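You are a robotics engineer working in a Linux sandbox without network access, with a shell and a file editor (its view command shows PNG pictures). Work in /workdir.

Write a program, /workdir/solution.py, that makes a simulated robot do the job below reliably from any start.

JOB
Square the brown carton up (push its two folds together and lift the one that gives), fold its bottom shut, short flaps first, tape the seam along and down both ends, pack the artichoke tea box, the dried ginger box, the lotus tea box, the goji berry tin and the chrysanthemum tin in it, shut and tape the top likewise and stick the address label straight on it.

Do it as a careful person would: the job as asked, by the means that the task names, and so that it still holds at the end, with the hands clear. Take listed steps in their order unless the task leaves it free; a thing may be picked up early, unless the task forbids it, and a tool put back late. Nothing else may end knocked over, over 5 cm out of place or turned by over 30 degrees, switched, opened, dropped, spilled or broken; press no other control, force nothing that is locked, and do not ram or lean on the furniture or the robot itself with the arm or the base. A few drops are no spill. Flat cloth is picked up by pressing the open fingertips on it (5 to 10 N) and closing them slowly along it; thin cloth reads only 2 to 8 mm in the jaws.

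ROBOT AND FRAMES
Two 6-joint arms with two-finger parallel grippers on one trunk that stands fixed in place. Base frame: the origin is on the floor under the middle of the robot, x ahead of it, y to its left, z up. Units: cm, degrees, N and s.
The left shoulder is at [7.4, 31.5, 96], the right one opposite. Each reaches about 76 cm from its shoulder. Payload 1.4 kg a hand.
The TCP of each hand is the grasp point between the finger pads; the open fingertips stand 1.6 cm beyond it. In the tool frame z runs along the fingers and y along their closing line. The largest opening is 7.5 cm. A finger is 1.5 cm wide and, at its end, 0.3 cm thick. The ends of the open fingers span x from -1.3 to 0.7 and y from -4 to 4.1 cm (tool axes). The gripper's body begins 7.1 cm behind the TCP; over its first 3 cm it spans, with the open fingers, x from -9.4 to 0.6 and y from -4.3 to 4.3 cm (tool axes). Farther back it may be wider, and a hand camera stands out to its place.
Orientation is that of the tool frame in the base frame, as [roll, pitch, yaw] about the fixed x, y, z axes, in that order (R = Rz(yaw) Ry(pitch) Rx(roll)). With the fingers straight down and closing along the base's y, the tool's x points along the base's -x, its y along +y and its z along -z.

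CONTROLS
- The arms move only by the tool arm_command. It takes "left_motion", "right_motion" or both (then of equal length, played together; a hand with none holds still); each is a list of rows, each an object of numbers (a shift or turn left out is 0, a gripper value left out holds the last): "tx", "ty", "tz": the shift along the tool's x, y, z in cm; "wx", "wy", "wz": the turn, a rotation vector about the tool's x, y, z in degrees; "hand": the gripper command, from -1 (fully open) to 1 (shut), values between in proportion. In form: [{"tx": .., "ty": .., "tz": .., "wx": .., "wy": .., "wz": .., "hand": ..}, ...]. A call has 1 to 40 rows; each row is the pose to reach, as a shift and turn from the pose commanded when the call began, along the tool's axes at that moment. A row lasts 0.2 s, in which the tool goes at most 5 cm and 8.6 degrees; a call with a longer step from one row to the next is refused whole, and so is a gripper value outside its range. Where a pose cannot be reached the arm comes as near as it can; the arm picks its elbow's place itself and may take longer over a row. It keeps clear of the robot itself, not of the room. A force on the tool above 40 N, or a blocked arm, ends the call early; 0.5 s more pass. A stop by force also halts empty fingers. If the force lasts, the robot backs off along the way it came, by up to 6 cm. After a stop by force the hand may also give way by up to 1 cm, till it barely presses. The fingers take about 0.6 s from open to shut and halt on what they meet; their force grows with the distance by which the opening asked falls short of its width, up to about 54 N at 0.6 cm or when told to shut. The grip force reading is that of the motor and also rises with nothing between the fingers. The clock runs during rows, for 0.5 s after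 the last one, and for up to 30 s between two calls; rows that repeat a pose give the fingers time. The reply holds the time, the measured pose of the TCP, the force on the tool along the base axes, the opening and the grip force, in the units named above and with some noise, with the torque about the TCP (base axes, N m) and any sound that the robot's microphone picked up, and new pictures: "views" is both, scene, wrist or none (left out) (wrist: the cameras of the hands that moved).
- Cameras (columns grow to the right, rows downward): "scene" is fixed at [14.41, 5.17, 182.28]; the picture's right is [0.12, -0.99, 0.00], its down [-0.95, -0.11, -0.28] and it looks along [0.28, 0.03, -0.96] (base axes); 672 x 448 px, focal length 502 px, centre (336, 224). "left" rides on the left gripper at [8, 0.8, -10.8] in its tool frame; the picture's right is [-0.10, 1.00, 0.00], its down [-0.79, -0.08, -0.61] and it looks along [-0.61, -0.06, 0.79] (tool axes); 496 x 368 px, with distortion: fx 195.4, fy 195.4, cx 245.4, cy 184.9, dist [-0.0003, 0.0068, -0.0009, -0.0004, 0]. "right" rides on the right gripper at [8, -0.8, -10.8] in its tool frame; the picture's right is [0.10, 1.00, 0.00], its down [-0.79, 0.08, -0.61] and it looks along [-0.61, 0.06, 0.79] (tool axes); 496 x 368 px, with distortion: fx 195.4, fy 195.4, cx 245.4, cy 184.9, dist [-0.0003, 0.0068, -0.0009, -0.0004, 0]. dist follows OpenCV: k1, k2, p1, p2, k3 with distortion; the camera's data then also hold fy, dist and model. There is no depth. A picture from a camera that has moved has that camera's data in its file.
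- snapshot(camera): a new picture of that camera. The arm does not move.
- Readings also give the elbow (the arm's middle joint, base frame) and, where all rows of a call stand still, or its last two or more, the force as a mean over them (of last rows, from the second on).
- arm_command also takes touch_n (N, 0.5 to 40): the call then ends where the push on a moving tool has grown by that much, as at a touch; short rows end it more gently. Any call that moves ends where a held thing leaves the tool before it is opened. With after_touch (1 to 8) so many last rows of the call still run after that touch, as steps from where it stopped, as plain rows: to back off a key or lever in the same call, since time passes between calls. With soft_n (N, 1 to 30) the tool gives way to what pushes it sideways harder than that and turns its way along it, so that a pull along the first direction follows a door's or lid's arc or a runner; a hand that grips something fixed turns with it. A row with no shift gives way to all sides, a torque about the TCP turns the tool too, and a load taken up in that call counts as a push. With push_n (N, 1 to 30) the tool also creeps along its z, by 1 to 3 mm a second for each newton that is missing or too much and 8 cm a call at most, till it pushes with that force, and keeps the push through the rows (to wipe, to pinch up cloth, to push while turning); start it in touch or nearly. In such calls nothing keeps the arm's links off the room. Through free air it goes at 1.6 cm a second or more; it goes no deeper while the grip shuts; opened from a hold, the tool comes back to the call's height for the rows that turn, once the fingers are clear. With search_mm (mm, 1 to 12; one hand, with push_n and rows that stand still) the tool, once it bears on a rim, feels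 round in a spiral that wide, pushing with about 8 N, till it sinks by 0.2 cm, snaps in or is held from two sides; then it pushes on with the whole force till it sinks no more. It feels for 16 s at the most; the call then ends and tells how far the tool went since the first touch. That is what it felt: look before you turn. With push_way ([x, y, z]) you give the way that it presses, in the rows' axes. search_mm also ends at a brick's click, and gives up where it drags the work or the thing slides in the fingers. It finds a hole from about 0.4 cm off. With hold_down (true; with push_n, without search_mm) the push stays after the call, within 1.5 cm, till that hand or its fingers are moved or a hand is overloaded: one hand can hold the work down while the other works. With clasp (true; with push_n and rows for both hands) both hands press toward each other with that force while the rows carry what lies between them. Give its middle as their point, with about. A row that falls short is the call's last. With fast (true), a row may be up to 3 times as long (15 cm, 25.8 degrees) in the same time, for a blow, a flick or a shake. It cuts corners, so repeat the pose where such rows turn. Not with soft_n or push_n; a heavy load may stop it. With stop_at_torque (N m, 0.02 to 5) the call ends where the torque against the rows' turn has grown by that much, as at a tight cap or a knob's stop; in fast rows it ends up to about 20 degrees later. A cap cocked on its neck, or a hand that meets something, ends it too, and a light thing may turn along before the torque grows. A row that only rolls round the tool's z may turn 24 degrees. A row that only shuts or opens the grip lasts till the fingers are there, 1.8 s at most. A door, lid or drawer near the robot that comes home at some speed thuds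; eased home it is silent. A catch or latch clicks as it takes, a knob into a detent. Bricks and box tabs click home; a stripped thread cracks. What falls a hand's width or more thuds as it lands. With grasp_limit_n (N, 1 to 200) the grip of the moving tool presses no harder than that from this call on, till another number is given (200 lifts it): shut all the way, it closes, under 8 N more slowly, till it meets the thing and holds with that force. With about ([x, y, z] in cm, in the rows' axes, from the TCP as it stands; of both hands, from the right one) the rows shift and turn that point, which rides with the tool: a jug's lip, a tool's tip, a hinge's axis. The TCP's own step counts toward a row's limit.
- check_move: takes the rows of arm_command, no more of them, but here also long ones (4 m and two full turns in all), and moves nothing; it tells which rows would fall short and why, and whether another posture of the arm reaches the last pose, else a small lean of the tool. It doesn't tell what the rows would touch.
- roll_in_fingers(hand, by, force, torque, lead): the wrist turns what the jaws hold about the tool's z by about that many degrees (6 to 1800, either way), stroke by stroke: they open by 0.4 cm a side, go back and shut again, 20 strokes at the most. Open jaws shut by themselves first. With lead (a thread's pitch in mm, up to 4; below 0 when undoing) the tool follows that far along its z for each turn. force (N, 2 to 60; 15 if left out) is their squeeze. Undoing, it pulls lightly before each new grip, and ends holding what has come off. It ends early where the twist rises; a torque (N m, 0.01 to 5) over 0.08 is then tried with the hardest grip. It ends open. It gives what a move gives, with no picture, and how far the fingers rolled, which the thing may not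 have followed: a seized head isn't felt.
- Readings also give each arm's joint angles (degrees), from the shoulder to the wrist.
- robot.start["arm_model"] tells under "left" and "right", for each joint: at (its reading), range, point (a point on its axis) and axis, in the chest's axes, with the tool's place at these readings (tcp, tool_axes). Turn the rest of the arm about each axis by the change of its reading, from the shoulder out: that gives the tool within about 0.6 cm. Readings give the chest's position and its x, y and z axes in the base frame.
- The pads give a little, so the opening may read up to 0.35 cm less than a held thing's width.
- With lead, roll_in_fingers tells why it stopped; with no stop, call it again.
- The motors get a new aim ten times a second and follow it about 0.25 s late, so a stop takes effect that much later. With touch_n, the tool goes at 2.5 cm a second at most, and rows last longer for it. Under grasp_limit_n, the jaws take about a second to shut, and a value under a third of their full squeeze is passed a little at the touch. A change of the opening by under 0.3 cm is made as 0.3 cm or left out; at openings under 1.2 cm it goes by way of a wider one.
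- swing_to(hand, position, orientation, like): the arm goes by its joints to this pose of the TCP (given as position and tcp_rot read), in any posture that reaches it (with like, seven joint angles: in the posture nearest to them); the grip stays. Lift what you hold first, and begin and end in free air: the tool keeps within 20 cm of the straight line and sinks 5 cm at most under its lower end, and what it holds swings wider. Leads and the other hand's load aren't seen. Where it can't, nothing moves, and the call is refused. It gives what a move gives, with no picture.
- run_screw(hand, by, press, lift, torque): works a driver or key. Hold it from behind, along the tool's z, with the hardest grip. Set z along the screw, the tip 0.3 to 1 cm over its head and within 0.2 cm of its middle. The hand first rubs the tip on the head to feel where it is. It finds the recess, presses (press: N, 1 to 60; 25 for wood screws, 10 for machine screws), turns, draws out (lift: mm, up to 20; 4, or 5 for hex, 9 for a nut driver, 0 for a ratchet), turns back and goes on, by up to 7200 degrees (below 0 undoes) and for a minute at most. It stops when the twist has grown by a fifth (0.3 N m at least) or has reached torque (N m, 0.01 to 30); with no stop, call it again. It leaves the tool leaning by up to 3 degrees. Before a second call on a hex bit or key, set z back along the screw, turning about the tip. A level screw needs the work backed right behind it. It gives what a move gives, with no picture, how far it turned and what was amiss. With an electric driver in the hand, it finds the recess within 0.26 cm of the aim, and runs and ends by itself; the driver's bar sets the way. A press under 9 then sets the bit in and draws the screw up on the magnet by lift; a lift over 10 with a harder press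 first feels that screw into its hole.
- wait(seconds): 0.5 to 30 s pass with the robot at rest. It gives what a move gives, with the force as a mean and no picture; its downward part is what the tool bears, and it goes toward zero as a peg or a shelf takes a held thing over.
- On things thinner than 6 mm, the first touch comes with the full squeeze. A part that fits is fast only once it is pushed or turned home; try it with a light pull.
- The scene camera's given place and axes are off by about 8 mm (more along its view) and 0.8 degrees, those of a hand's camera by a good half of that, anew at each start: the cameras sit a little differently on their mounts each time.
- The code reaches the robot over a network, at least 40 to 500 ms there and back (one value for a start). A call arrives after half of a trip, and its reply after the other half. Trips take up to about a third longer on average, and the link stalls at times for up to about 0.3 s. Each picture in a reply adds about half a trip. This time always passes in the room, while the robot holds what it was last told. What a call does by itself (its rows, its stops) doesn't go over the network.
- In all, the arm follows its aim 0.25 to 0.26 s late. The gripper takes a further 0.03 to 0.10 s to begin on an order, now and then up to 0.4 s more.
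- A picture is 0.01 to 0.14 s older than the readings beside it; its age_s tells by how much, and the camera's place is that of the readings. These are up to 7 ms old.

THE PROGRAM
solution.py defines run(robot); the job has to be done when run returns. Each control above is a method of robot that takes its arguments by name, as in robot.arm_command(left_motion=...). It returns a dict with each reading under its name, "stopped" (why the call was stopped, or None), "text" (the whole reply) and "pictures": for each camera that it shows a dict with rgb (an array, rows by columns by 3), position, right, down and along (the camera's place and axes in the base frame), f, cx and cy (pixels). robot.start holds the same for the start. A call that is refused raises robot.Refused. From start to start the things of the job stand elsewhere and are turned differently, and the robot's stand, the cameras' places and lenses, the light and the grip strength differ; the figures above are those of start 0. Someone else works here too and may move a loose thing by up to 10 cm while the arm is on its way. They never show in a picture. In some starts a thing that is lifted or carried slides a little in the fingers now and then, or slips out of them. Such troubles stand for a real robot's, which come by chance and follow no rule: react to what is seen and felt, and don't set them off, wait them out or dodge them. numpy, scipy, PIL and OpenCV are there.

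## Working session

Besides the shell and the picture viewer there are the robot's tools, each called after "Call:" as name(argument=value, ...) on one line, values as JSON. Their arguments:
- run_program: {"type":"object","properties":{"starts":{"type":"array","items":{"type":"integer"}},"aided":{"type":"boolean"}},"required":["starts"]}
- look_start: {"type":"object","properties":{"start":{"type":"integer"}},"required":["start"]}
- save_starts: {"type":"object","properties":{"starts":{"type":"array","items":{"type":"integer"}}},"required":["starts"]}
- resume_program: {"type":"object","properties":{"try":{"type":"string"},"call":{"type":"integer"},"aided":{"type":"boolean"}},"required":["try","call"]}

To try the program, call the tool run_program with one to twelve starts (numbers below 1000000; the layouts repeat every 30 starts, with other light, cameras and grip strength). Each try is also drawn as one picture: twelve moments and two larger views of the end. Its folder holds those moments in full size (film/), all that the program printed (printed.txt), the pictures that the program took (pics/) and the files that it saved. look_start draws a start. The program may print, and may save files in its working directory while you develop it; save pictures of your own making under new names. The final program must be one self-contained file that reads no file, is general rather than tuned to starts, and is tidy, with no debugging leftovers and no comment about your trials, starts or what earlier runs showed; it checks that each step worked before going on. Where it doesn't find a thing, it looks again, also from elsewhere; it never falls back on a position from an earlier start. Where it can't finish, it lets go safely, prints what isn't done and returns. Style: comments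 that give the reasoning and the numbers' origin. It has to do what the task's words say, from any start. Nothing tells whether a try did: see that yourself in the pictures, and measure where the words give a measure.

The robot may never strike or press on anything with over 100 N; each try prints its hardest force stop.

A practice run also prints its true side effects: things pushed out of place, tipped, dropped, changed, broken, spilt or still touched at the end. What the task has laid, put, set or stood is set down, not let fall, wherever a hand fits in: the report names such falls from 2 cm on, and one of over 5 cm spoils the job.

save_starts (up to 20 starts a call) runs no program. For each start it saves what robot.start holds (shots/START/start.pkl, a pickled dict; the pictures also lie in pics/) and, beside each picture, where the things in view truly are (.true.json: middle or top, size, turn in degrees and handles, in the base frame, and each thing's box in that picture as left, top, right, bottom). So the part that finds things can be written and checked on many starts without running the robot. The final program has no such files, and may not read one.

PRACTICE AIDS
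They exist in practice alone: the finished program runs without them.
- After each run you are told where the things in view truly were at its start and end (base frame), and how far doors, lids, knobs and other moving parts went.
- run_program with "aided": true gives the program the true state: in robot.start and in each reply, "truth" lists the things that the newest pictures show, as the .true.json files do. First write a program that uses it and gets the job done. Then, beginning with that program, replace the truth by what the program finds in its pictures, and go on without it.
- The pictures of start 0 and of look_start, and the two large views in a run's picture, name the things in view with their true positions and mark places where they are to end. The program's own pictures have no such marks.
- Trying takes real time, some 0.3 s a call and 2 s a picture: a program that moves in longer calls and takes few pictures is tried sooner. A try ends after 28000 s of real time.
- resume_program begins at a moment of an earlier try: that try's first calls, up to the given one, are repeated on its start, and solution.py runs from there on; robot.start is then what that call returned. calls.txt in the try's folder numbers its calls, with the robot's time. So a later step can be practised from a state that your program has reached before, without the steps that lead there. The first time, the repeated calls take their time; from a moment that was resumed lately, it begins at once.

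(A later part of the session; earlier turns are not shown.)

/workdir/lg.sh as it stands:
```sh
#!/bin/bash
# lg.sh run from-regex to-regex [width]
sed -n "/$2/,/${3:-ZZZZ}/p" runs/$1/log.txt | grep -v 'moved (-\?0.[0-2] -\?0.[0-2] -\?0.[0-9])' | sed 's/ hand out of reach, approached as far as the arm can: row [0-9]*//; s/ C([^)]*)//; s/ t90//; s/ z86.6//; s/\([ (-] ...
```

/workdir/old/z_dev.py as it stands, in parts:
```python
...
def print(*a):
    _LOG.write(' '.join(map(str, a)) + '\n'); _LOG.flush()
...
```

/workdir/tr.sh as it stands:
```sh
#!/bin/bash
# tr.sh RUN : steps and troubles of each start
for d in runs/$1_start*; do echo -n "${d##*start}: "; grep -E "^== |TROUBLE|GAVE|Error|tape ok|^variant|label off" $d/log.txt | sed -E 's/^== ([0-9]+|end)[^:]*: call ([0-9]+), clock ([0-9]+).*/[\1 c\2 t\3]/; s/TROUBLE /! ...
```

```bash
cd /workdir; ./tr.sh 035 | sed -E 's/\[([0-9]+) c[0-9]+ t[0-9]+\]/\1/g' | cut -c1-330; grep -h "rest [0-9]\|ASTRAY" runs/035_start*/log.txt | sed 's/.*cpu//' | tr '\n' ';'; ./lg.sh 035_start62 '== 2' ZZZ 150 | head -48
```

```text
60: 2 3 4 5 6 7 8 9 10 11 12 13 14 15 label off 0.1 crooked 0.6 True [end c463 t915] 
62: 2 3 !carton has moved !carton has moved !a short flap has not folded !carton has moved !a short flap has not folded GAVE UP a short flap has not folded clock 244 
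64: 2 3 4 5 6 7 8 9 10 11 12 13 14 15 label off 0.9 crooked 0.5 True [end c472 t834] 
65: 2 3 4 5 6 7 8 9 10 11 12 13 14 15 label off 0.1 crooked 0.2 True [end c472 t858] 
66: 2 3 4 5 6 7 8 9 10 11 12 13 14 15 label off 0.6 crooked 1.7 True [end c473 t859] 
69: 2 3 4 5 6 7 8 9 10 11 12 13 14 15 label off 0.3 crooked 0.7 True [end c492 t876] 
71: 2 3 4 5 6 7 8 9 10 11 12 13 14 15 label off 0.1 crooked 0.1 True [end c475 t944] 
73: 2 3 4 5 6 7 8 9 10 11 12 13 14 15 label off 0.3 crooked 2.0 True [end c496 t897] 
76: 2 3 4 5 6 7 8 9 10 11 12 13 14 15 label off 0.2 crooked 0.8 True [end c461 t822] 
78: 2 3 4 !an arm was held up !tape gun has slipped out !roller has left its way 5 6 7 !lotus tea box has slipped out 8 9 10 11 !artichoke tea box does not stay in place !an arm cannot get where it has to go !an arm cannot get where it has to go !an arm cannot get where it has to go !an arm cannot get where it has to go GAVE UP 
81: 2 3 4 5 6 7 8 9 10 11 12 13 14 15 label off 0.8 crooked 0.6 True [end c493 t926] 
85: 2 3 4 5 6 7 8 9 10 11 12 13 14 15 label off 0.5 crooked 0.6 True [end c462 t890] 
 162.4 rest 0.6; 171.5 rest 0.8; 157.4 rest 0.5; 160.6 rest 0.5; 175.7 rest 0.6; 169.9 rest 0.7; 179.6 rest 0.9; 165.1 rest 0.7; 183.5 rest 1.0; 169.3 rest 0.7;== 2 standing it bottom up: call 39, clock 67, cpu 13.7
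place (43.1 .9 -34.8) ease 1.8
43  see carton q0.66/347  (43.5 -4.4 -26.4) sh92 f[2,0,-1,-2] D(.4 -.9 -.6) t0 
46 pinch |r(.3 -.2 .8) w0.26 D(.1 -1.0 -3.6) t5 bbf=-22
place (38.9 .5 -40.4) ease 1.0
  clear (-19.2 .0) was (-18.5 3.6)
47 hang |r(-.1 -.3 -.3) w0.26 D(-15.6 6.5 -10.6) t77 (-23.2 25.8 2.9) y26 t0 bbf=-9 bw=95
48 down |r(-1.0 .1 .6) w0.26 D(-10.4 5.2 -9.6) 
53  see carton q0.70/363  (42.6 1.6 -34.4) sh90 f[5,2,-5,-1] D(.6 -.8 -.6) bbf=-5
== 3 folding the bottom shut: call 54, clock 92, cpu 19.0
58  see carton q0.76/280  (42.6 1.7 -34.6) sh89 f[3,2,-5,-1] D(.5 -.8 -.4) bbf=-5
60 pinched |l(0 .0 .3) w0.26 D(.6 -.7 -.4) bbf=-5
62 rolled right |l(.1 .3 .1) w0.26 D(.4 -.2 .8) rbf=38 bbf=-5
69  see carton q0.72/365  (43.1 1.4 -32.6) sh87 f[0,2,-5,15] D(.7 -.9 -1.4) rbf=16 bbf=-5
71 pinched |l(-.1 0 0) w0.26 D(.6 -.8 -1.4) rbf=16 bbf=-5
73 rolled left |l(0 -.2 .2) w0.26 D(.8 -.6 -.2) rbf=16 bbf=-5 lbf=39 bw=95
80  see carton q0.70/361  (43.3 .8 -34.5) sh85 f[0,17,-3,16] D(.6 -.7 -.5) rbf=16 bbf=-5 lbf=16 bw=95
82 short45 |l(.1 .7 .0) |r(0 -.3 -.1) D(.5 -.8 -.5) rbf=43 bbf=-5 lbf=40 bw=95 (4.6 4.2)
83 short85 |l(1.4 3.4 1.3) |r(.1 -.4 1.2) D(.5 -.9 -.5) rbf=71 bbf=-9 lbf=44 bw=95 (6.7 5.8)
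84 short85 |l(1.3 3.3 1.2) |r(.1 -.3 1.1) D(.5 -.9 -.5) rbf=72 bbf=-10 lbf=44 bw=95 (8.7 7.2)
85 short85 |l(1.3 3.3 1.1) |r(.1 -.3 1.0) D(.5 -.8 -.5) rbf=73 bbf=-11 lbf=44 bw=95 (10.0 8.5)
86 short126 |l(1.4 3.3 2.7) |r(-.5 -2.6 -1.8) D(1.0 -1.9 -.5) rbf=156 bbf=-8 lbf=26 (10.0 4.7)
91  see carton q0.69/345  (39.5 -3.5 -33.1) sh88 f[-1,56,-7,65] D(.6 -.9 -.9) rbf=82 bbf=-8 lbf=25
TROUBLE the carton has moved
97  see carton q0.76/370 2/3 (39.3 -3.5 -32.4) sh87 f[0,24,-9,82] D(.6 -.8 -1.6) rbf=82 bbf=-8 lbf=22
101  see carton q0.68/388  (39.4 -3.3 -32.9) sh88 f[-1,25,-8,82] D(.6 -1.0 -1.1) rbf=82 bbf=-8 lbf=22
103 short45 |l(-.9 -1.3 -.7) |r(-.2 .4 -.3) D(.2 -4.8 .9) rbf=82 bbf=-8 lbf=24 (2.2 3.3)
104 short85 |l(-.2 .3 -.1) |r(-.2 -1.0 -1.0) D(.4 -5.9 .9) rbf=82 bbf=-8 lbf=22 (2.1 2.1)
105 short126 |l(1.4 -.6 2.6) |r(.1 .1 .1) D(1.4 -6.1 -2.1) t91 rbf=95 bbf=-8 lbf=22 (5.2 2.3)
106 short126 |l(-1.7 1.9 -2.3) |r(-.3 -.9 -.6) D(.9 -7.0 -2.1) rbf=100 bbf=-8 lbf=22 (2.0 2.0)
111  see carton q0.67/358 0/6 (36.4 -9.0 -33.7) sh90 f[-2,73,-7,64] D(.4 -.8 -1.3) rbf=82 bbf=-8 lbf=23
TROUBLE the carton has moved
117  see carton q0.73/393 1/3 (36.3 -9.0 -33.8) sh90 f[-1,65,-8,64] D(.5 -.7 -1.2) rbf=82 bbf=-8 lbf=23
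121  see carton q0.72/345 2/3 (36.3 -9.0 -33.2) sh91 f[-2,25,-7,82] D(.5 -.7 -1.8) rbf=82 bbf=-8 lbf=22
TROUBLE a short flap has not folded
127  see carton q0.73/388 0/3 (36.4 -8.9 -33.7) sh90 f[-1,24,-8,65] D(.5 -.8 -1.3) rbf=82 bbf=-8 lbf=22
131  see carton q0.73/396  (36.4 -8.9 -33.8) sh90 f[-2,23,-7,65] D(.5 -.9 -1.2) rbf=82 bbf=-8 lbf=22
133 short45 |l(-1.0 -1.2 -.7) |r(-.1 .5 -.3) D(.1 -4.6 1.8) rbf=82 bbf=-8 lbf=23 (2.3 3.3)
134 short85 |l(.0 .4 .6) |r(-.5 -.8 -.8) D(.4 -5.6 .8) rbf=82 bbf=-8 lbf=23 (3.1 2.3)
135 short126 |l(-1.0 1.1 -1.2) |r(-.3 -.8 -.5) D(.4 -6.4 .8) rbf=102 bbf=-8 lbf=22 (2.0 2.0)
140  see carton q0.67/363 1/6 (33.2 -14.2 -32.8) sh89 f[-2,62,-8,64] D(.2 -1.0 -2.2) rbf=82 bbf=-8 lbf=23
TROUBLE the carton has moved
146  see carton q0.74/428 0/3 (33.0 -14.2 -32.8) sh88 f[-1,64,-9,74] D(.4 -.9 -2.2) rbf=82 bbf=-8 lbf=23
150  see carton q0.76/360 2/3 (33.0 -14.2 -32.7) sh89 f[-1,25,-8,82] D(.4 -.9 -2.3) rbf=82 bbf=-8 lbf=22
TROUBLE a short flap has not folded
GAVE UP a short flap has not folded clock 244
```

```bash
cd /workdir && ls runs/035_start62/film | tr '\n' ' '; ls runs/034_start6/film | tr '\n' ' '; python3 - <<'E'
import json
for run,ns in (('035_start62',range(76,92)),('034_start6',range(92,103))):
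  for l in open('/workdir/runs/%s/dat.jsonl'%run):
    d=json.loads(l)
    if 'r' in d and d['n'] in ns and d['control']!='snapshot':
        r=d['r']; print(d['n'],'t%.0f'%r['clock'],' '.join('%s=%.1f'%(''.join(w[0] for w in t['name'].split()[2:]),t['now']) for t in r.get('truth',[]) if 'now' in t and 'carton' in t['name'] and 'top' not in t['name']),r['left_wrist_force'],r['right_wrist_force'],r.get('sound',''))
E
for s in 60 62 64 65 66 69 71 73 76 78 81 85; do echo "$s: $(./lg.sh 035_start$s '== 2' '== 4' | grep -E 'see carton' | sed -E 's/.* sh([0-9]+) .*/\1/' | head -5 | tr '\n' ' ') | $(./lg.sh 035_start$s '== 2' '== 3' | grep -E 'clear|hang' | sed -E 's/.*clear//; s/.*t7[0-9].*y[-0-9]* t0//' | tr '\n' ' ')"; done
```

```text
00_0s.png 01_21s.png 02_44s.png 03_72s.png 04_88s.png 05_100s.png 06_125s.png 07_147s.png 08_172s.png 09_197s.png 10_231s.png 11_252s.png 00_0s.png 01_24s.png 02_38s.png 03_55s.png 04_80s.png 05_101s.png 06_127s.png 07_154s.png 08_175s.png 09_203s.png 10_233s.png 11_256s.png 76 t122 lbf=16.4 fbf=-1.2 bbf=-5.4 lw=84.9 rbf=16.1 bw=95.1 rw=84.9 [0.9, 0.1, -1.9] [-0.1, -0.1, 0.6] 
77 t125 lbf=16.4 rbf=16.1 lw=84.9 rw=84.9 fbf=-1.2 bbf=-5.4 bw=95.1 [-7.2, 0.2, -2.6] [1.7, 0.2, 1.8] 
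81 t128 lbf=16.8 rbf=16.9 lw=84.9 rw=84.9 fbf=-1.2 bbf=-5.4 bw=95.1 [1.2, -0.3, 1.6] [-2.0, -1.4, 0.2] 
82 t130 lbf=39.7 rbf=42.7 lw=84.7 rw=84.7 fbf=-1.2 bbf=-5.4 bw=95.3 [0.9, 4.0, 3.7] [-6.3, -4.9, 0.3] 
83 t131 lbf=44.1 rbf=70.9 lw=84.7 rw=84.7 bbf=-9.4 fbf=-1.7 bw=95.3 [7.3, 2.9, 8.6] [0.0, -2.0, 8.2] 
84 t132 lbf=44.1 rbf=71.6 lw=84.7 rw=84.7 bbf=-9.8 fbf=-1.7 bw=95.3 [3.4, 4.0, 8.9] [-1.9, -2.5, 9.9] 
85 t134 lbf=44.1 rbf=72.8 lw=84.7 rw=84.7 bbf=-10.8 fbf=-1.7 bw=95.3 [3.7, 2.9, 10.1] [-1.8, -2.2, 11.7] 
86 t135 rbf=155.9 lbf=26.0 rw=87.7 lw=87.7 bw=92.3 fbf=-1.4 bbf=-8.5 [-3.6, 0.9, 15.9] [2.7, 2.3, 3.8] 
87 t138 lbf=21.9 bbf=-8.5 rbf=82.5 fbf=-1.4 lw=87.4 rw=87.4 bw=92.6 [-0.2, 0.6, -1.7] [-2.7, -2.2, -3.3] 
88 t140 lbf=24.8 bbf=-8.5 fbf=-1.4 rbf=82.5 lw=86.9 bw=93.1 rw=86.9 [-4.5, 2.3, 0.0] [2.9, 1.3, 0.7] 
93 t159 lbf=17.0 rbf=16.8 lw=81.5 rw=81.5 fbf=-1.5 bbf=-5.3 bw=98.5 [2.5, 0.1, 0.7] [-0.9, -2.1, 1.5] 
94 t160 lbf=35.0 rbf=43.9 rw=81.8 lw=81.8 bbf=-5.3 fbf=-2.8 bw=98.2 [3.6, 2.5, 3.9] [-1.7, -3.5, 3.0] 
95 t162 lbf=36.3 rbf=44.8 rw=81.8 lw=81.8 bbf=-5.3 fbf=-3.1 bw=98.2 [3.5, 3.8, 5.0] [-2.6, -3.2, 1.5] 
96 t163 lbf=41.1 rbf=66.3 lw=82.1 rw=82.1 bbf=-13.7 fbf=-3.8 bw=97.9 [2.6, 5.7, 7.8] [-1.5, -4.6, 11.1] 
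97 t164 lbf=41.1 rbf=67.3 lw=82.1 rw=82.1 bbf=-14.5 fbf=-3.8 bw=97.9 [3.8, 5.0, 9.7] [-4.6, -4.2, 11.5] 
98 t165 lbf=41.2 rbf=67.8 lw=82.1 rw=82.1 bbf=-14.9 fbf=-3.8 bw=97.9 [2.7, 4.5, 9.5] [-2.5, -3.1, 12.9] 
99 t167 rbf=72.8 lbf=27.5 lw=83.0 rw=83.0 bbf=-17.5 fbf=-1.4 bw=97.0 [-2.6, -1.3, 14.5] [-3.5, -2.4, 22.3] 
100 t168 rbf=73.1 lbf=27.6 lw=83.0 rw=83.0 bbf=-17.8 fbf=-1.4 bw=96.9 [-1.6, -0.4, 16.4] [-2.3, -0.2, 19.6] 
101 t169 rbf=73.3 lbf=27.6 lw=83.1 rw=83.1 bbf=-18.1 fbf=-1.4 bw=96.9 [-1.3, -0.7, 16.2] [-1.4, -0.1, 21.5] 
102 t173 lbf=20.8 rbf=41.5 bbf=-8.6 fbf=-1.4 lw=84.5 rw=84.5 bw=95.5 [-4.8, 2.7, -4.3] [-1.1, -1.1, -1.8] 
60: 88 88 88 88 87  |  (-18.4 .0) was (-18.9 -1.4)  bbf=-9 bw=94 
62: 92 90 89 87 85  |  (-19.2 .0) was (-18.5 3.6)  bbf=-9 bw=95 
64: 91 91 90 89 88  |  (-17.3 .0) was (-17.4 -.6)  bbf=-11 
65: 91 92 93 90 87  |  (-21.9 0) was (-18.0 -4.5)  bbf=-9 
66: 92 91 92 90 88  |  (-20.8 0) was (-14.4 -6.3)  bbf=-9 
69: 92 91 91 89 87  |  (-22.9 0) was (-22.2 3.8)  bbf=-9 
71: 91 90 91 89 88  |  (-20.5 0) was (-16.4 -4.3)  bbf=-9 
73: 92 89 90 88 86  |  (-17.8 -.1) was (-15.7 -3.8)  bbf=-9 
76: 92 90 90 88 86  |  (-22.8 .0) was (-18.5 -5.3)  bbf=-9 
78: 93 91 91 90 89  |  (-19.8 .0) was (-19.6 2.2)  bbf=-9 
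81: 92 90 91 88 86  |  (-17.8 0) was (-13.1 -5.3)  bbf=-9 
85: 92 92 91 90 88  |  (-20.0 .0) was (-21.9 4.2)  bbf=-9 
```

```bash
cd /workdir && ./lg.sh 035_start78 '== 11' '' 220 | head -80
```

```text
== 11 packing: call 365, clock 776, cpu 140.7
grasp artichoke tea box [20 30] ease 1.9
369  see artich q0.79/45 1/3 (71.1 31.0 76.8 -90.0) D(-1.1 .5 .0 .0)
370 round |l(1.8 1.7 5.1) w7.13 D(-1.2 .1 -.8) (1.7 39.6 2.8) y36 t0 ftf=-8
375  see artich q0.88/37  (71.3 30.9 76.8 -90.7) D(-1.1 .5 .0 .7)
grasp artichoke tea box [20 30] ease 1.7
378  see artich q0.78/45 0/3 (71.3 31.0 76.8 -90.5) D(-1.1 .4 .0 .5)
379 round |l(1.8 1.6 5.0) w7.13 D(-1.1 .1 -.4) (1.6 39.7 2.8) y37 t0 ftf=-8
384  see artich q0.87/38  (71.4 30.9 76.8 -90.8) D(-1.1 .5 .0 .8)
grasp artichoke tea box [20 30] ease 1.6
387  see artich q0.75/44 0/3 (71.5 31.0 76.8 -90.4) D(-1.2 .4 .0 .4)
388 round |l(1.8 1.6 5.0) w7.13 D(-1.0 .1 -.2) (1.6 39.8 2.8) y37 t0 ftf=-8
393  see artich q0.87/35  (71.6 30.8 76.8 -90.6) D(-1.2 .5 .0 .6)
grasp artichoke tea box [160 -30] ease 1.4
396  see artich q0.86/44  (71.7 30.8 76.8 -90.6) D(-1.3 .5 .0 .6)
397 round |l(2.1 1.3 5.2) w7.13 D(-1.0 .1 -.1) (1.8 40.0 2.8) y37 t0 ftf=-8
402  see artich q0.89/34  (71.8 30.9 76.8 -90.4) D(-1.1 .5 .0 .4)
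grasp artichoke tea box [160 -30] ease 1.1
405  see artich q0.88/44  (72.0 30.9 76.8 -90.5) D(-1.3 .5 .0 .5)
406 round |l(2.2 1.3 5.2) w7.13 D(-1.0 .1 0) (1.9 40.2 2.8) y37 t0 ftf=-8
411  see artich q0.89/34  (72.1 30.9 76.8 -90.6) D(-1.1 .6 .0 .6)
TROUBLE the artichoke tea box does not stay in place
417  see carton q0.70/283 1/3 (45.1 .4 -37.8) sh93 f[-1,1,-6,0] D(-.9 .3 .8) ftf=-8
grasp artichoke tea box [160 -30] ease .9
421  see artich q0.83/44 1/3 (72.3 31.0 76.8 -90.7) D(-1.3 .5 .0 .7)
422 round |l(2.0 1.4 5.2) w7.19 D(-.9 .3 .7) (1.6 40.5 2.8) y38 t0 ftf=-8
427  see artich q0.89/32  (72.3 31.0 76.8 -90.7) D(-1.1 .5 .0 .7)
grasp artichoke tea box [160 -30] ease .7
430  see artich q0.80/43 1/3 (72.5 31.0 76.8 -91.3) D(-1.3 .5 .0 1.3)
431 round |l(2.0 1.4 5.1) w7.19 D(-.9 .3 .7) (1.8 40.7 2.8) y37 t0 ftf=-8
436  see artich q0.89/34  (72.5 31.0 76.8 -91.6) D(-1.2 .6 .0 1.6)
grasp artichoke tea box [160 -30] ease .5
439  see artich q0.82/44 0/3 (72.7 31.0 76.8 -91.6) D(-1.4 .6 .0 1.6)
440 round |l(2.0 1.4 5.2) w7.19 D(-.9 .3 .7) (1.9 40.8 2.8) y37 t0 ftf=-8
445  see artich q0.89/33  (72.6 31.1 76.8 -91.4) D(-1.1 .5 .0 .4)
grasp artichoke tea box [160 -30] ease .4
448  see artich q0.80/44 0/3 (72.8 31.0 76.8 -91.9) D(-1.3 .6 .0 .9)
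449 round |l(2.0 1.4 5.2) w7.19 D(-.9 .3 .7) (2.0 41.0 2.8) y37 t0 ftf=-8
454  see artich q0.89/32  (72.8 31.1 76.8 -92.1) D(-1.1 .6 .0 1.1)
grasp artichoke tea box [0 0] ease -1.3
   >> 455  left (row 8: joint 4 at its end (1 is at the shoulder); short by 2.0 cm and 3.0 degrees)
   >> 458  left (row 3: joint 4 at its end (1 is at the shoulder); short by 1.1 cm and 1.0 degrees)
   >> 461  left (row 2: joint 4 at its end (1 is at the shoulder); short by 4.1 cm and 1.0 degrees)
TROUBLE an arm cannot get where it has to go
469  see carton q0.69/286 1/3 (45.1 .4 -37.7) sh92 f[-1,0,-6,1] D(-.9 .3 .7) ftf=-8
grasp artichoke tea box [0 0] ease -1.3
   >> 471  left (row 8: joint 4 at its end (1 is at the shoulder); short by 3.0 cm and 4.0 degrees)
   >> 474  left (row 3: joint 4 at its end (1 is at the shoulder); short by 1.2 cm and 1.0 degrees)
   >> 477  left (row 2: joint 4 at its end (1 is at the shoulder); short by 4.1 cm and 1.0 degrees)
TROUBLE an arm cannot get where it has to go
485  see carton q0.69/287 0/3 (45.1 .4 -37.7) sh92 f[-2,0,-6,2] D(-.9 .3 .7) ftf=-8
grasp artichoke tea box [0 0] ease -1.3
   >> 487  left (row 8: joint 4 at its end (1 is at the shoulder); short by 3.0 cm and 4.0 degrees)
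   >> 490  left (row 4: joint 4 at its end (1 is at the shoulder); short by 4.5 cm and 1.0 degrees)
   >> 493  left (row 2: joint 4 at its end (1 is at the shoulder); short by 4.0 cm and 1.0 degrees)
TROUBLE an arm cannot get where it has to go
501  see carton q0.68/288 1/3 (45.1 .4 -37.8) sh92 f[-1,0,-6,1] D(-.9 .3 .8) ftf=-8
grasp artichoke tea box [0 0] ease -1.3
   >> 503  left (row 8: joint 4 at its end (1 is at the shoulder); short by 3.1 cm and 4.0 degrees)
   >> 506  left (row 4: joint 4 at its end (1 is at the shoulder); short by 4.6 cm and 1.0 degrees)
   >> 509  left (row 2: joint 4 at its end (1 is at the shoulder); short by 3.6 cm and 1.0 degrees)
TROUBLE an arm cannot get where it has to go
GAVE UP an arm cannot get where it has to go clock 1058
```

```bash
cd /workdir && wc -l src/*.py && grep -n "^def \|^class \|^    def " src/g_job.py
```

```text
     5 src/a_doc.py
   114 src/a_geom.py
   115 src/b_arm.py
   234 src/c_move.py
   170 src/d_things.py
   412 src/e_fit.py
   188 src/e_see.py
    65 src/e_truth.py
   194 src/f_poses.py
   854 src/g_job.py
    57 src/z_dev.py
    13 src/z_run.py
  2421 total
12:class Job:
15:    def __init__(self, robot):
25:    def carton(self):
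28:    def steps(self):
42:    def attempt(self, step):
58:    def survey(self):
70:    def take_stock(self):
80:    def see(self, **doubts):
86:    def approach(self, opening=None, scan=(), **goals):
95:    def reach_for(self, name, side, opening, choose_way):
113:    def shift_of(self, name, side, grip):
121:    def seek(self, name):
133:    def viewpoint(self, side, point, normal):
151:    def hold(self, name, side, grip, balls):
159:    def release(self, name, place):
165:    def check_held(self, name):
170:    def put_back(self, name):
182:    def draw_back(self, side):
191:    def let_go(self, keep=()):
209:    def give_up(self):
216:    def ease(self, hands, shapes=(), hold=(), without=()):
228:    def best_place(self, ease, guess, spread=(3, 3, 5), pull=0.03):
239:    def ease_at(self, places, hands, shape, hold=(), without=()):
247:    def ease_to_square(self, floors):
250:    def ease_to_push(self, floors, pitch):
256:    def ease_to_overbend(self, floors):
264:    def square(self):
274:    def drag_into_place(self):
297:    def drag_way(self, start, goal):
306:    def push_folds(self, force):
356:    def overbend(self, floor, left, right):
381:    def ease_to_work(self, places, upright):
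406:    def stand_bottom_up(self):
409:    def stand_upright(self):
412:    def stand_up(self, upright):
442:    def way_up(self, start, end, reach):
459:    def ease_to_lay(self, start, ends):
469:    def lay_down(self):
493:    def flap(self, wall):
496:    def fold_shut(self):
503:    def pinch(self, side, wall):
510:    def roll(self, side, wall, angle, force=0):
519:    def lag(self, side, normal):
523:    def fold_short_flaps(self):
557:    def fold_long_flaps(self):
597:    def turn_down(self, wall, force):
606:    def press_home(self, wall, force):
623:    def take_gun(self):
634:    def with_gun(self, y, z, lean, onward=0, down=0):
639:    def gun_aloft(self, y, z, lean):
642:    def roller(self):
645:    def bring_gun(self, opening=None, **goals):
655:    def tape(self):
668:    def check_flaps(self):
675:    def too_low(self):
679:    def tack(self):
691:    def run_gun(self, stations, raised=0):
696:    def brace(self, before, stretch):
701:    def lay_strip(self):
717:    def check_tape(self):
735:    def pack_next(self):
745:    def way_to(self, name, pitch):
760:    def in_carton(self, name):
764:    def put_in(self, name, slot):
795:    def way_to_label(self):
802:    def take_label(self):
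820:    def stick_label(self):
839:    def smooth_label(self):
```

```bash
cd /workdir && cat src/g_job.py | sed -n 1,262p
```

```text
# ---------------------------------------------------------------- the job

REST = dict(left=Pose([27, 36, 102], tool(-35, 25)), right=Pose([27, -36, 102], tool(35, 25)))
LOOKOUTS = [REST] + [dict(left=Pose([x, y, z], tool(-yaw, pitch)), right=Pose([x, -y, z], tool(yaw, pitch)))
                     for x, y, z, yaw, pitch in ((27, 47, 99, 35, 15), (38, 26, 103, 10, 28))]
SHUT = dict(left=0, right=0)
ATTEMPTS = 5


class Job:
    """Each step starts from what was last seen, so that it can be taken up again after a mishap."""

    def __init__(self, robot):
        self.world = World()
        self.arms = Arms(robot, self.world.obstacles)
        self.eyes = Eyes(robot, self.arms, self.world)
        self.homes = {}  # where each thing was picked up
        self.packed, self.label_grip, self.site = [], None, None
        self.maybe = []  # the other states that the carton may be in if a step goes wrong
        self.flaps_held = self.taped = False

    @property
    def carton(self):
        return self.world.carton

    def steps(self):
        return [('finding the things', self.survey),
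                ('squaring the carton', self.square),
                ('standing it bottom up', self.stand_bottom_up),
                ('folding the bottom shut', self.fold_shut),
                ('taping the bottom', self.tape),
                ('laying it on its side', self.lay_down),
                ('standing it upright', self.stand_upright),
                *[('packing', self.pack_next)] * len(GOODS),
                ('folding the top shut', self.fold_shut),
                ('taping the top', self.tape),
                ('sticking the label on', self.stick_label),
                ('smoothing the label', self.smooth_label)]

    def attempt(self, step):
        for tries in range(ATTEMPTS):
            try:
                if tries:
                    self.let_go(keep=['address label'])  # it would cling to the fingers
                    self.take_stock()
                step()
                self.maybe = []
                return
            except Trouble as trouble:
                note('TROUBLE', trouble); film(self)  #D
                if tries == ATTEMPTS - 1:
                    raise

    # ------------------------------------------------------------ looking

    def survey(self):
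        for poses in LOOKOUTS:
            self.arms.travel(SHUT, **poses)
            before = self.eyes.save()
            missing = self.eyes.survey()
            note('missing', missing)  #D
            if not missing:
                for name in ('carton', *LOOSE): show_look(self, name)  #D
                return
            self.eyes.restore(before)
        raise Trouble('cannot find the ' + ', '.join(missing))

    def take_stock(self):
        if self.carton:
            for poses in LOOKOUTS:
                self.arms.travel(SHUT, **poses)
                found = self.eyes.look_at_carton(others=self.maybe, scan=() if self.carton.lying or self.taped else OUT, within=18)
                show_look(self, 'carton')  #D
                if found:
                    return
            raise Trouble('cannot find the carton')

    def see(self, **doubts):
        found = self.eyes.look_at_carton(**doubts)
        show_look(self, 'carton')  #D
        if not found:
            raise Trouble('the carton is not as expected')

    def approach(self, opening=None, scan=(), **goals):
        """Go to poses near the carton and look at it from there."""
        place = self.carton.place
        self.arms.travel(opening, **goals)
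        self.see(scan=scan)
        far, round_ = place.gap(self.carton.place)
        if far > 3 or round_ > 12:
            raise Trouble('the carton has moved')

    def reach_for(self, name, side, opening, choose_way):
        """Bring the open fingers round a thing, again if it has been moved meanwhile.
        The way there, in the thing's axes, starts where the hand looks at it and ends in the grip. Gives the grip."""
        arms = self.arms
        for _ in range(5):
            *lead, grip = choose_way()
            arms.travel({side: opening}, **{side: self.world.places[name] @ lead[0]})
            if self.shift_of(name, side, grip) < 2:
                place = self.world.places[name]
                arms.try_move(**{side: [place @ pose for pose in (*lead[1:], grip)]}, speed=7, rest=1)
                show(self, 'round', name)  #D
                # Between the fingers it may hardly show; then the grip will tell.
                if arms.tip(side)[2] < (place @ grip @ TIP)[2] + 1.5 and not self.shift_of(name, side, grip) > 1.5:
                    return grip
                arms.try_move(**{side: [place @ pose for pose in lead[::-1]]}, speed=10)
            self.seek(name)
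        raise Trouble('the %s does not stay in place' % name)

    def shift_of(self, name, side, grip):
        """How far a thing is from where it was last seen, with 6 degrees as 1 cm; NaN if it does not show."""
        before = self.world.places[name]
        found = self.eyes.look_at(name, 'scene', side)
        show_look(self, name)  #D
        far, round_ = (before @ grip).gap(self.world.places[name] @ grip)
        return max(far, round_ / 6) if found else math.nan

    def seek(self, name):
        """A good may also have fallen into the carton."""
        for poses in LOOKOUTS + [dict(left=self.carton.rim @ packing(slot, OVER_FLAPS)) for slot in SLOTS['box'][:2] if name in GOODS]:
            self.arms.travel(**poses)
            found = self.eyes.look_at(name, *CAMERAS, within=100)
            show_look(self, name)  #D
            if found and self.in_carton(name):
                raise Trouble('the %s has fallen into the carton' % name)
            if found:
                return
        raise Trouble('cannot find the ' + name)

    def viewpoint(self, side, point, normal):
        """A comfortable pose from which a hand's camera looks squarely at a point, past its fingers."""
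        arms, mount = self.arms, self.eyes.mount[side]
        poses, merits = [], []
        for _ in range(500):
            way = unit(normal + 0.5 * Z + arms.dice.normal(0, 0.4, 3))
            eye = point + arms.dice.uniform(17, 28) * way
            R = tool(heading(point - eye) + arms.dice.uniform(-45, 45), arms.dice.uniform(0, 55), arms.dice.uniform(-15, 15))
            pose = Pose(eye - R @ mount.p, R)
            across, down, ahead = (pose @ mount).inv() @ point
            if abs(across) < 0.9 * ahead and -0.65 * ahead < down < 0.5 * abs(across) - 0.2 * ahead:
                poses.append(pose)
                merits.append(way @ normal - pose.gap(arms.goal[side])[0] / 150)
        eases = arms.ease(side, poses, self.world.obstacles(), hand_balls(arms.width(side)))
        return poses[int(np.argmax(np.minimum(eases, 4) + merits))]

    # ------------------------------------------------------------ holding and letting go

    def hold(self, name, side, grip, balls):
        place, home = self.world.places[name], self.homes.get(name)
        if not home or home.gap(place)[0] > 3:
            self.homes[name] = place
        self.world.places[name], self.world.holder[name] = grip.inv(), side
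        self.eyes.doubt(name, SLIDE, anew=True)
        self.arms.held[side] = np.c_[grip.inv() @ balls[:, :3], balls[:, 3]]

    def release(self, name, place):
        side = self.world.holder.pop(name)
        self.world.places[name] = place
        self.eyes.doubt(name, on_table(1, 8 * (name not in TINS)), anew=True)
        self.arms.load[side], self.arms.held[side] = None, np.zeros((0, 4))

    def check_held(self, name):
        if self.arms.width(self.world.holder[name]) < GRIPPED[name] - 1:
            self.release(name, self.homes[name])
            raise Trouble('the %s has slipped out' % name)

    def put_back(self, name):
        arms, side = self.arms, self.world.holder[name]
        home = self.homes[name] @ self.world.places[name].inv()
        arms.travel(**{side: home + 8 * Z})
        arms.try_move(**{side: [home + 2.5 * Z, home]}, speed=7)
        self.release(name, self.homes[name])
        arms.try_move(**{side: home}, speed=4)
        arms.grip(side, min(GRIPPED[name] + 2.6, 7.5), grasp_limit_n=200)
        arms.try_move(**{side: home + 9 * Z}, speed=12)
        self.eyes.look_at(name, 'scene', side)
        show_look(self, name)  #D

    def draw_back(self, side):
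        """Out of touch: along the fingers and up, as far as there is room for that."""
        arms, pose = self.arms, self.arms.pose(side)
        if min(block.gap(arms.balls(side, pose)[0, 4:]) for block in self.world.obstacles()) < 2:
            backs = (0,) if side in self.world.holder.values() else (3.5, 0)
            ways = [[pose @ Pose(-back * Z) + rise * Z for rise in (0.5, up)] for up in (6, 3) for back in backs]
            eases = arms.ease(side, [way[-1] for way in ways], self.world.room(), arms.hand(side))
            arms.try_move(**{side: ways[int(np.argmax(np.minimum(eases, 0.5)))]}, speed=8)

    def let_go(self, keep=()):
        """Draw both hands back from whatever they touch, and put back what they hold."""
        arms, holder = self.arms, self.world.holder
        self.flaps_held = False
        if self.carton and not self.taped:  # folded flaps spring back by two fifths, and the long ones hold the short ones down
            pinned = self.flap('near') > 36
            for wall in OUT:
                rest = SPRUNG if wall in ('near', 'far') else 90 if pinned else 66
                self.carton.set_flaps(min(self.flap(wall), rest), wall)
        for side in SIDES:
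            if side not in holder.values() and 0.1 < arms.width(side) < 1:
                arms.try_move(**{side: arms.pose(side)}, opening={side: 2}, rest=2)
            self.draw_back(side)
        for name in sorted(set(holder) - set(keep)):
            self.check_held(name)
            self.put_back(name)
        arms.travel(SHUT, **REST)

    def give_up(self):
        for _ in range(3):
            with contextlib.suppress(Trouble):
                return self.let_go()

    # ------------------------------------------------------------ where to work

    def ease(self, hands, shapes=(), hold=(), without=()):
        """How comfortable each of some plans is, in cm: the least gap between the room and the hands'
        poses, the carton's shapes or (on the table) the points in hold. hands: (side, balls, poses of each plan)."""
        blocks = self.world.room(without)
        eases = [self.arms.ease(side, [p for plan in plans for p in plan], blocks, balls).reshape(len(plans), -1).min(1)
                 for side, balls, plans in hands]
        if len(shapes):
            eases += [block.gap(np.array(shapes)) for block in blocks]
        if len(hold):
            eases.append(self.world.from_edge(np.array(hold)).min(1))
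        return np.min(eases, axis=0)

    def best_place(self, ease, guess, spread=(3, 3, 5), pull=0.03):
        """A random search, ever finer, for a place that is comfortable (3 cm is plenty) and near the guess."""
        guess = best = vec(*guess.p[:2], yaw_of(guess))
        for scale, count in ((2, 100), (1, 40), (0.6, 30), (0.35, 30), (0.2, 20)):
            tries = np.vstack([best, best + self.arms.dice.normal(0, scale, (count, 3)) * spread])
            eases = np.minimum(ease([spot(*t) for t in tries]), 3)
            pick = np.argmax(eases - pull * np.linalg.norm((tries - guess) * [1, 1, 0.4], axis=1))
            best = tries[pick]
        note('place', f1(best), 'ease %.1f' % eases[pick])  #D
        return spot(*best), eases[pick]

    def ease_at(self, places, hands, shape, hold=(), without=()):
        """The same for work whose poses, shape and footing are given in the axes of its place."""
        return self.ease([(side, balls, [[place @ p for p in poses] for place in places]) for side, balls, poses in hands],
                         [np.c_[place @ shape[:, :3], shape[:, 3]] for place in places],
                         [place @ np.array(hold) for place in places] if len(hold) else (), without)

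    # ------------------------------------------------------------ squaring

    def ease_to_square(self, floors):
        return np.max([self.ease_to_push(floors, pitch) for pitch in (12, 26)], axis=0)

    def ease_to_push(self, floors, pitch):
        right = [at_right_fold(RIGHT_FOLD - Y * (shear == FLAT), shear, pitch=pitch) for shear in (FLAT, 20, 45, 90)]
        hands = [('left', hand_balls(0), [at_left_fold(LEFT_FOLD + Y)]), ('right', hand_balls(SPACER), right)]
        shape = Carton(Pose(-WIDE / 2 * Y)).points()
        return self.ease_at(floors, hands, shape, [LEFT_FOLD - 2 * X, RIGHT_FOLD - 2 * X])

    def ease_to_overbend(self, floors):
        edge = Pose((HIGH / 2 + FLAP) * X)
        hands = [('left', hand_balls(0), [at_left_fold(LEFT_FOLD + Y)]),
                 ('right', hand_balls(SPACER), [at_right_fold(RIGHT_FOLD, shear) for shear in (90, 135)]),
                 ('right', hand_balls(5), [edge @ lifting(0, 0, along, 30, HIGH + FLAP) for along in (4.3, 10.5)])]
        shape = np.vstack([Carton(Pose(-WIDE / 2 * cos(shear) * Y), shear=shear).points() for shear in (90, 135)])
        return self.ease_at(floors, hands, shape, [LEFT_FOLD - 4 * X, -LEFT_FOLD - 4 * X])
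```

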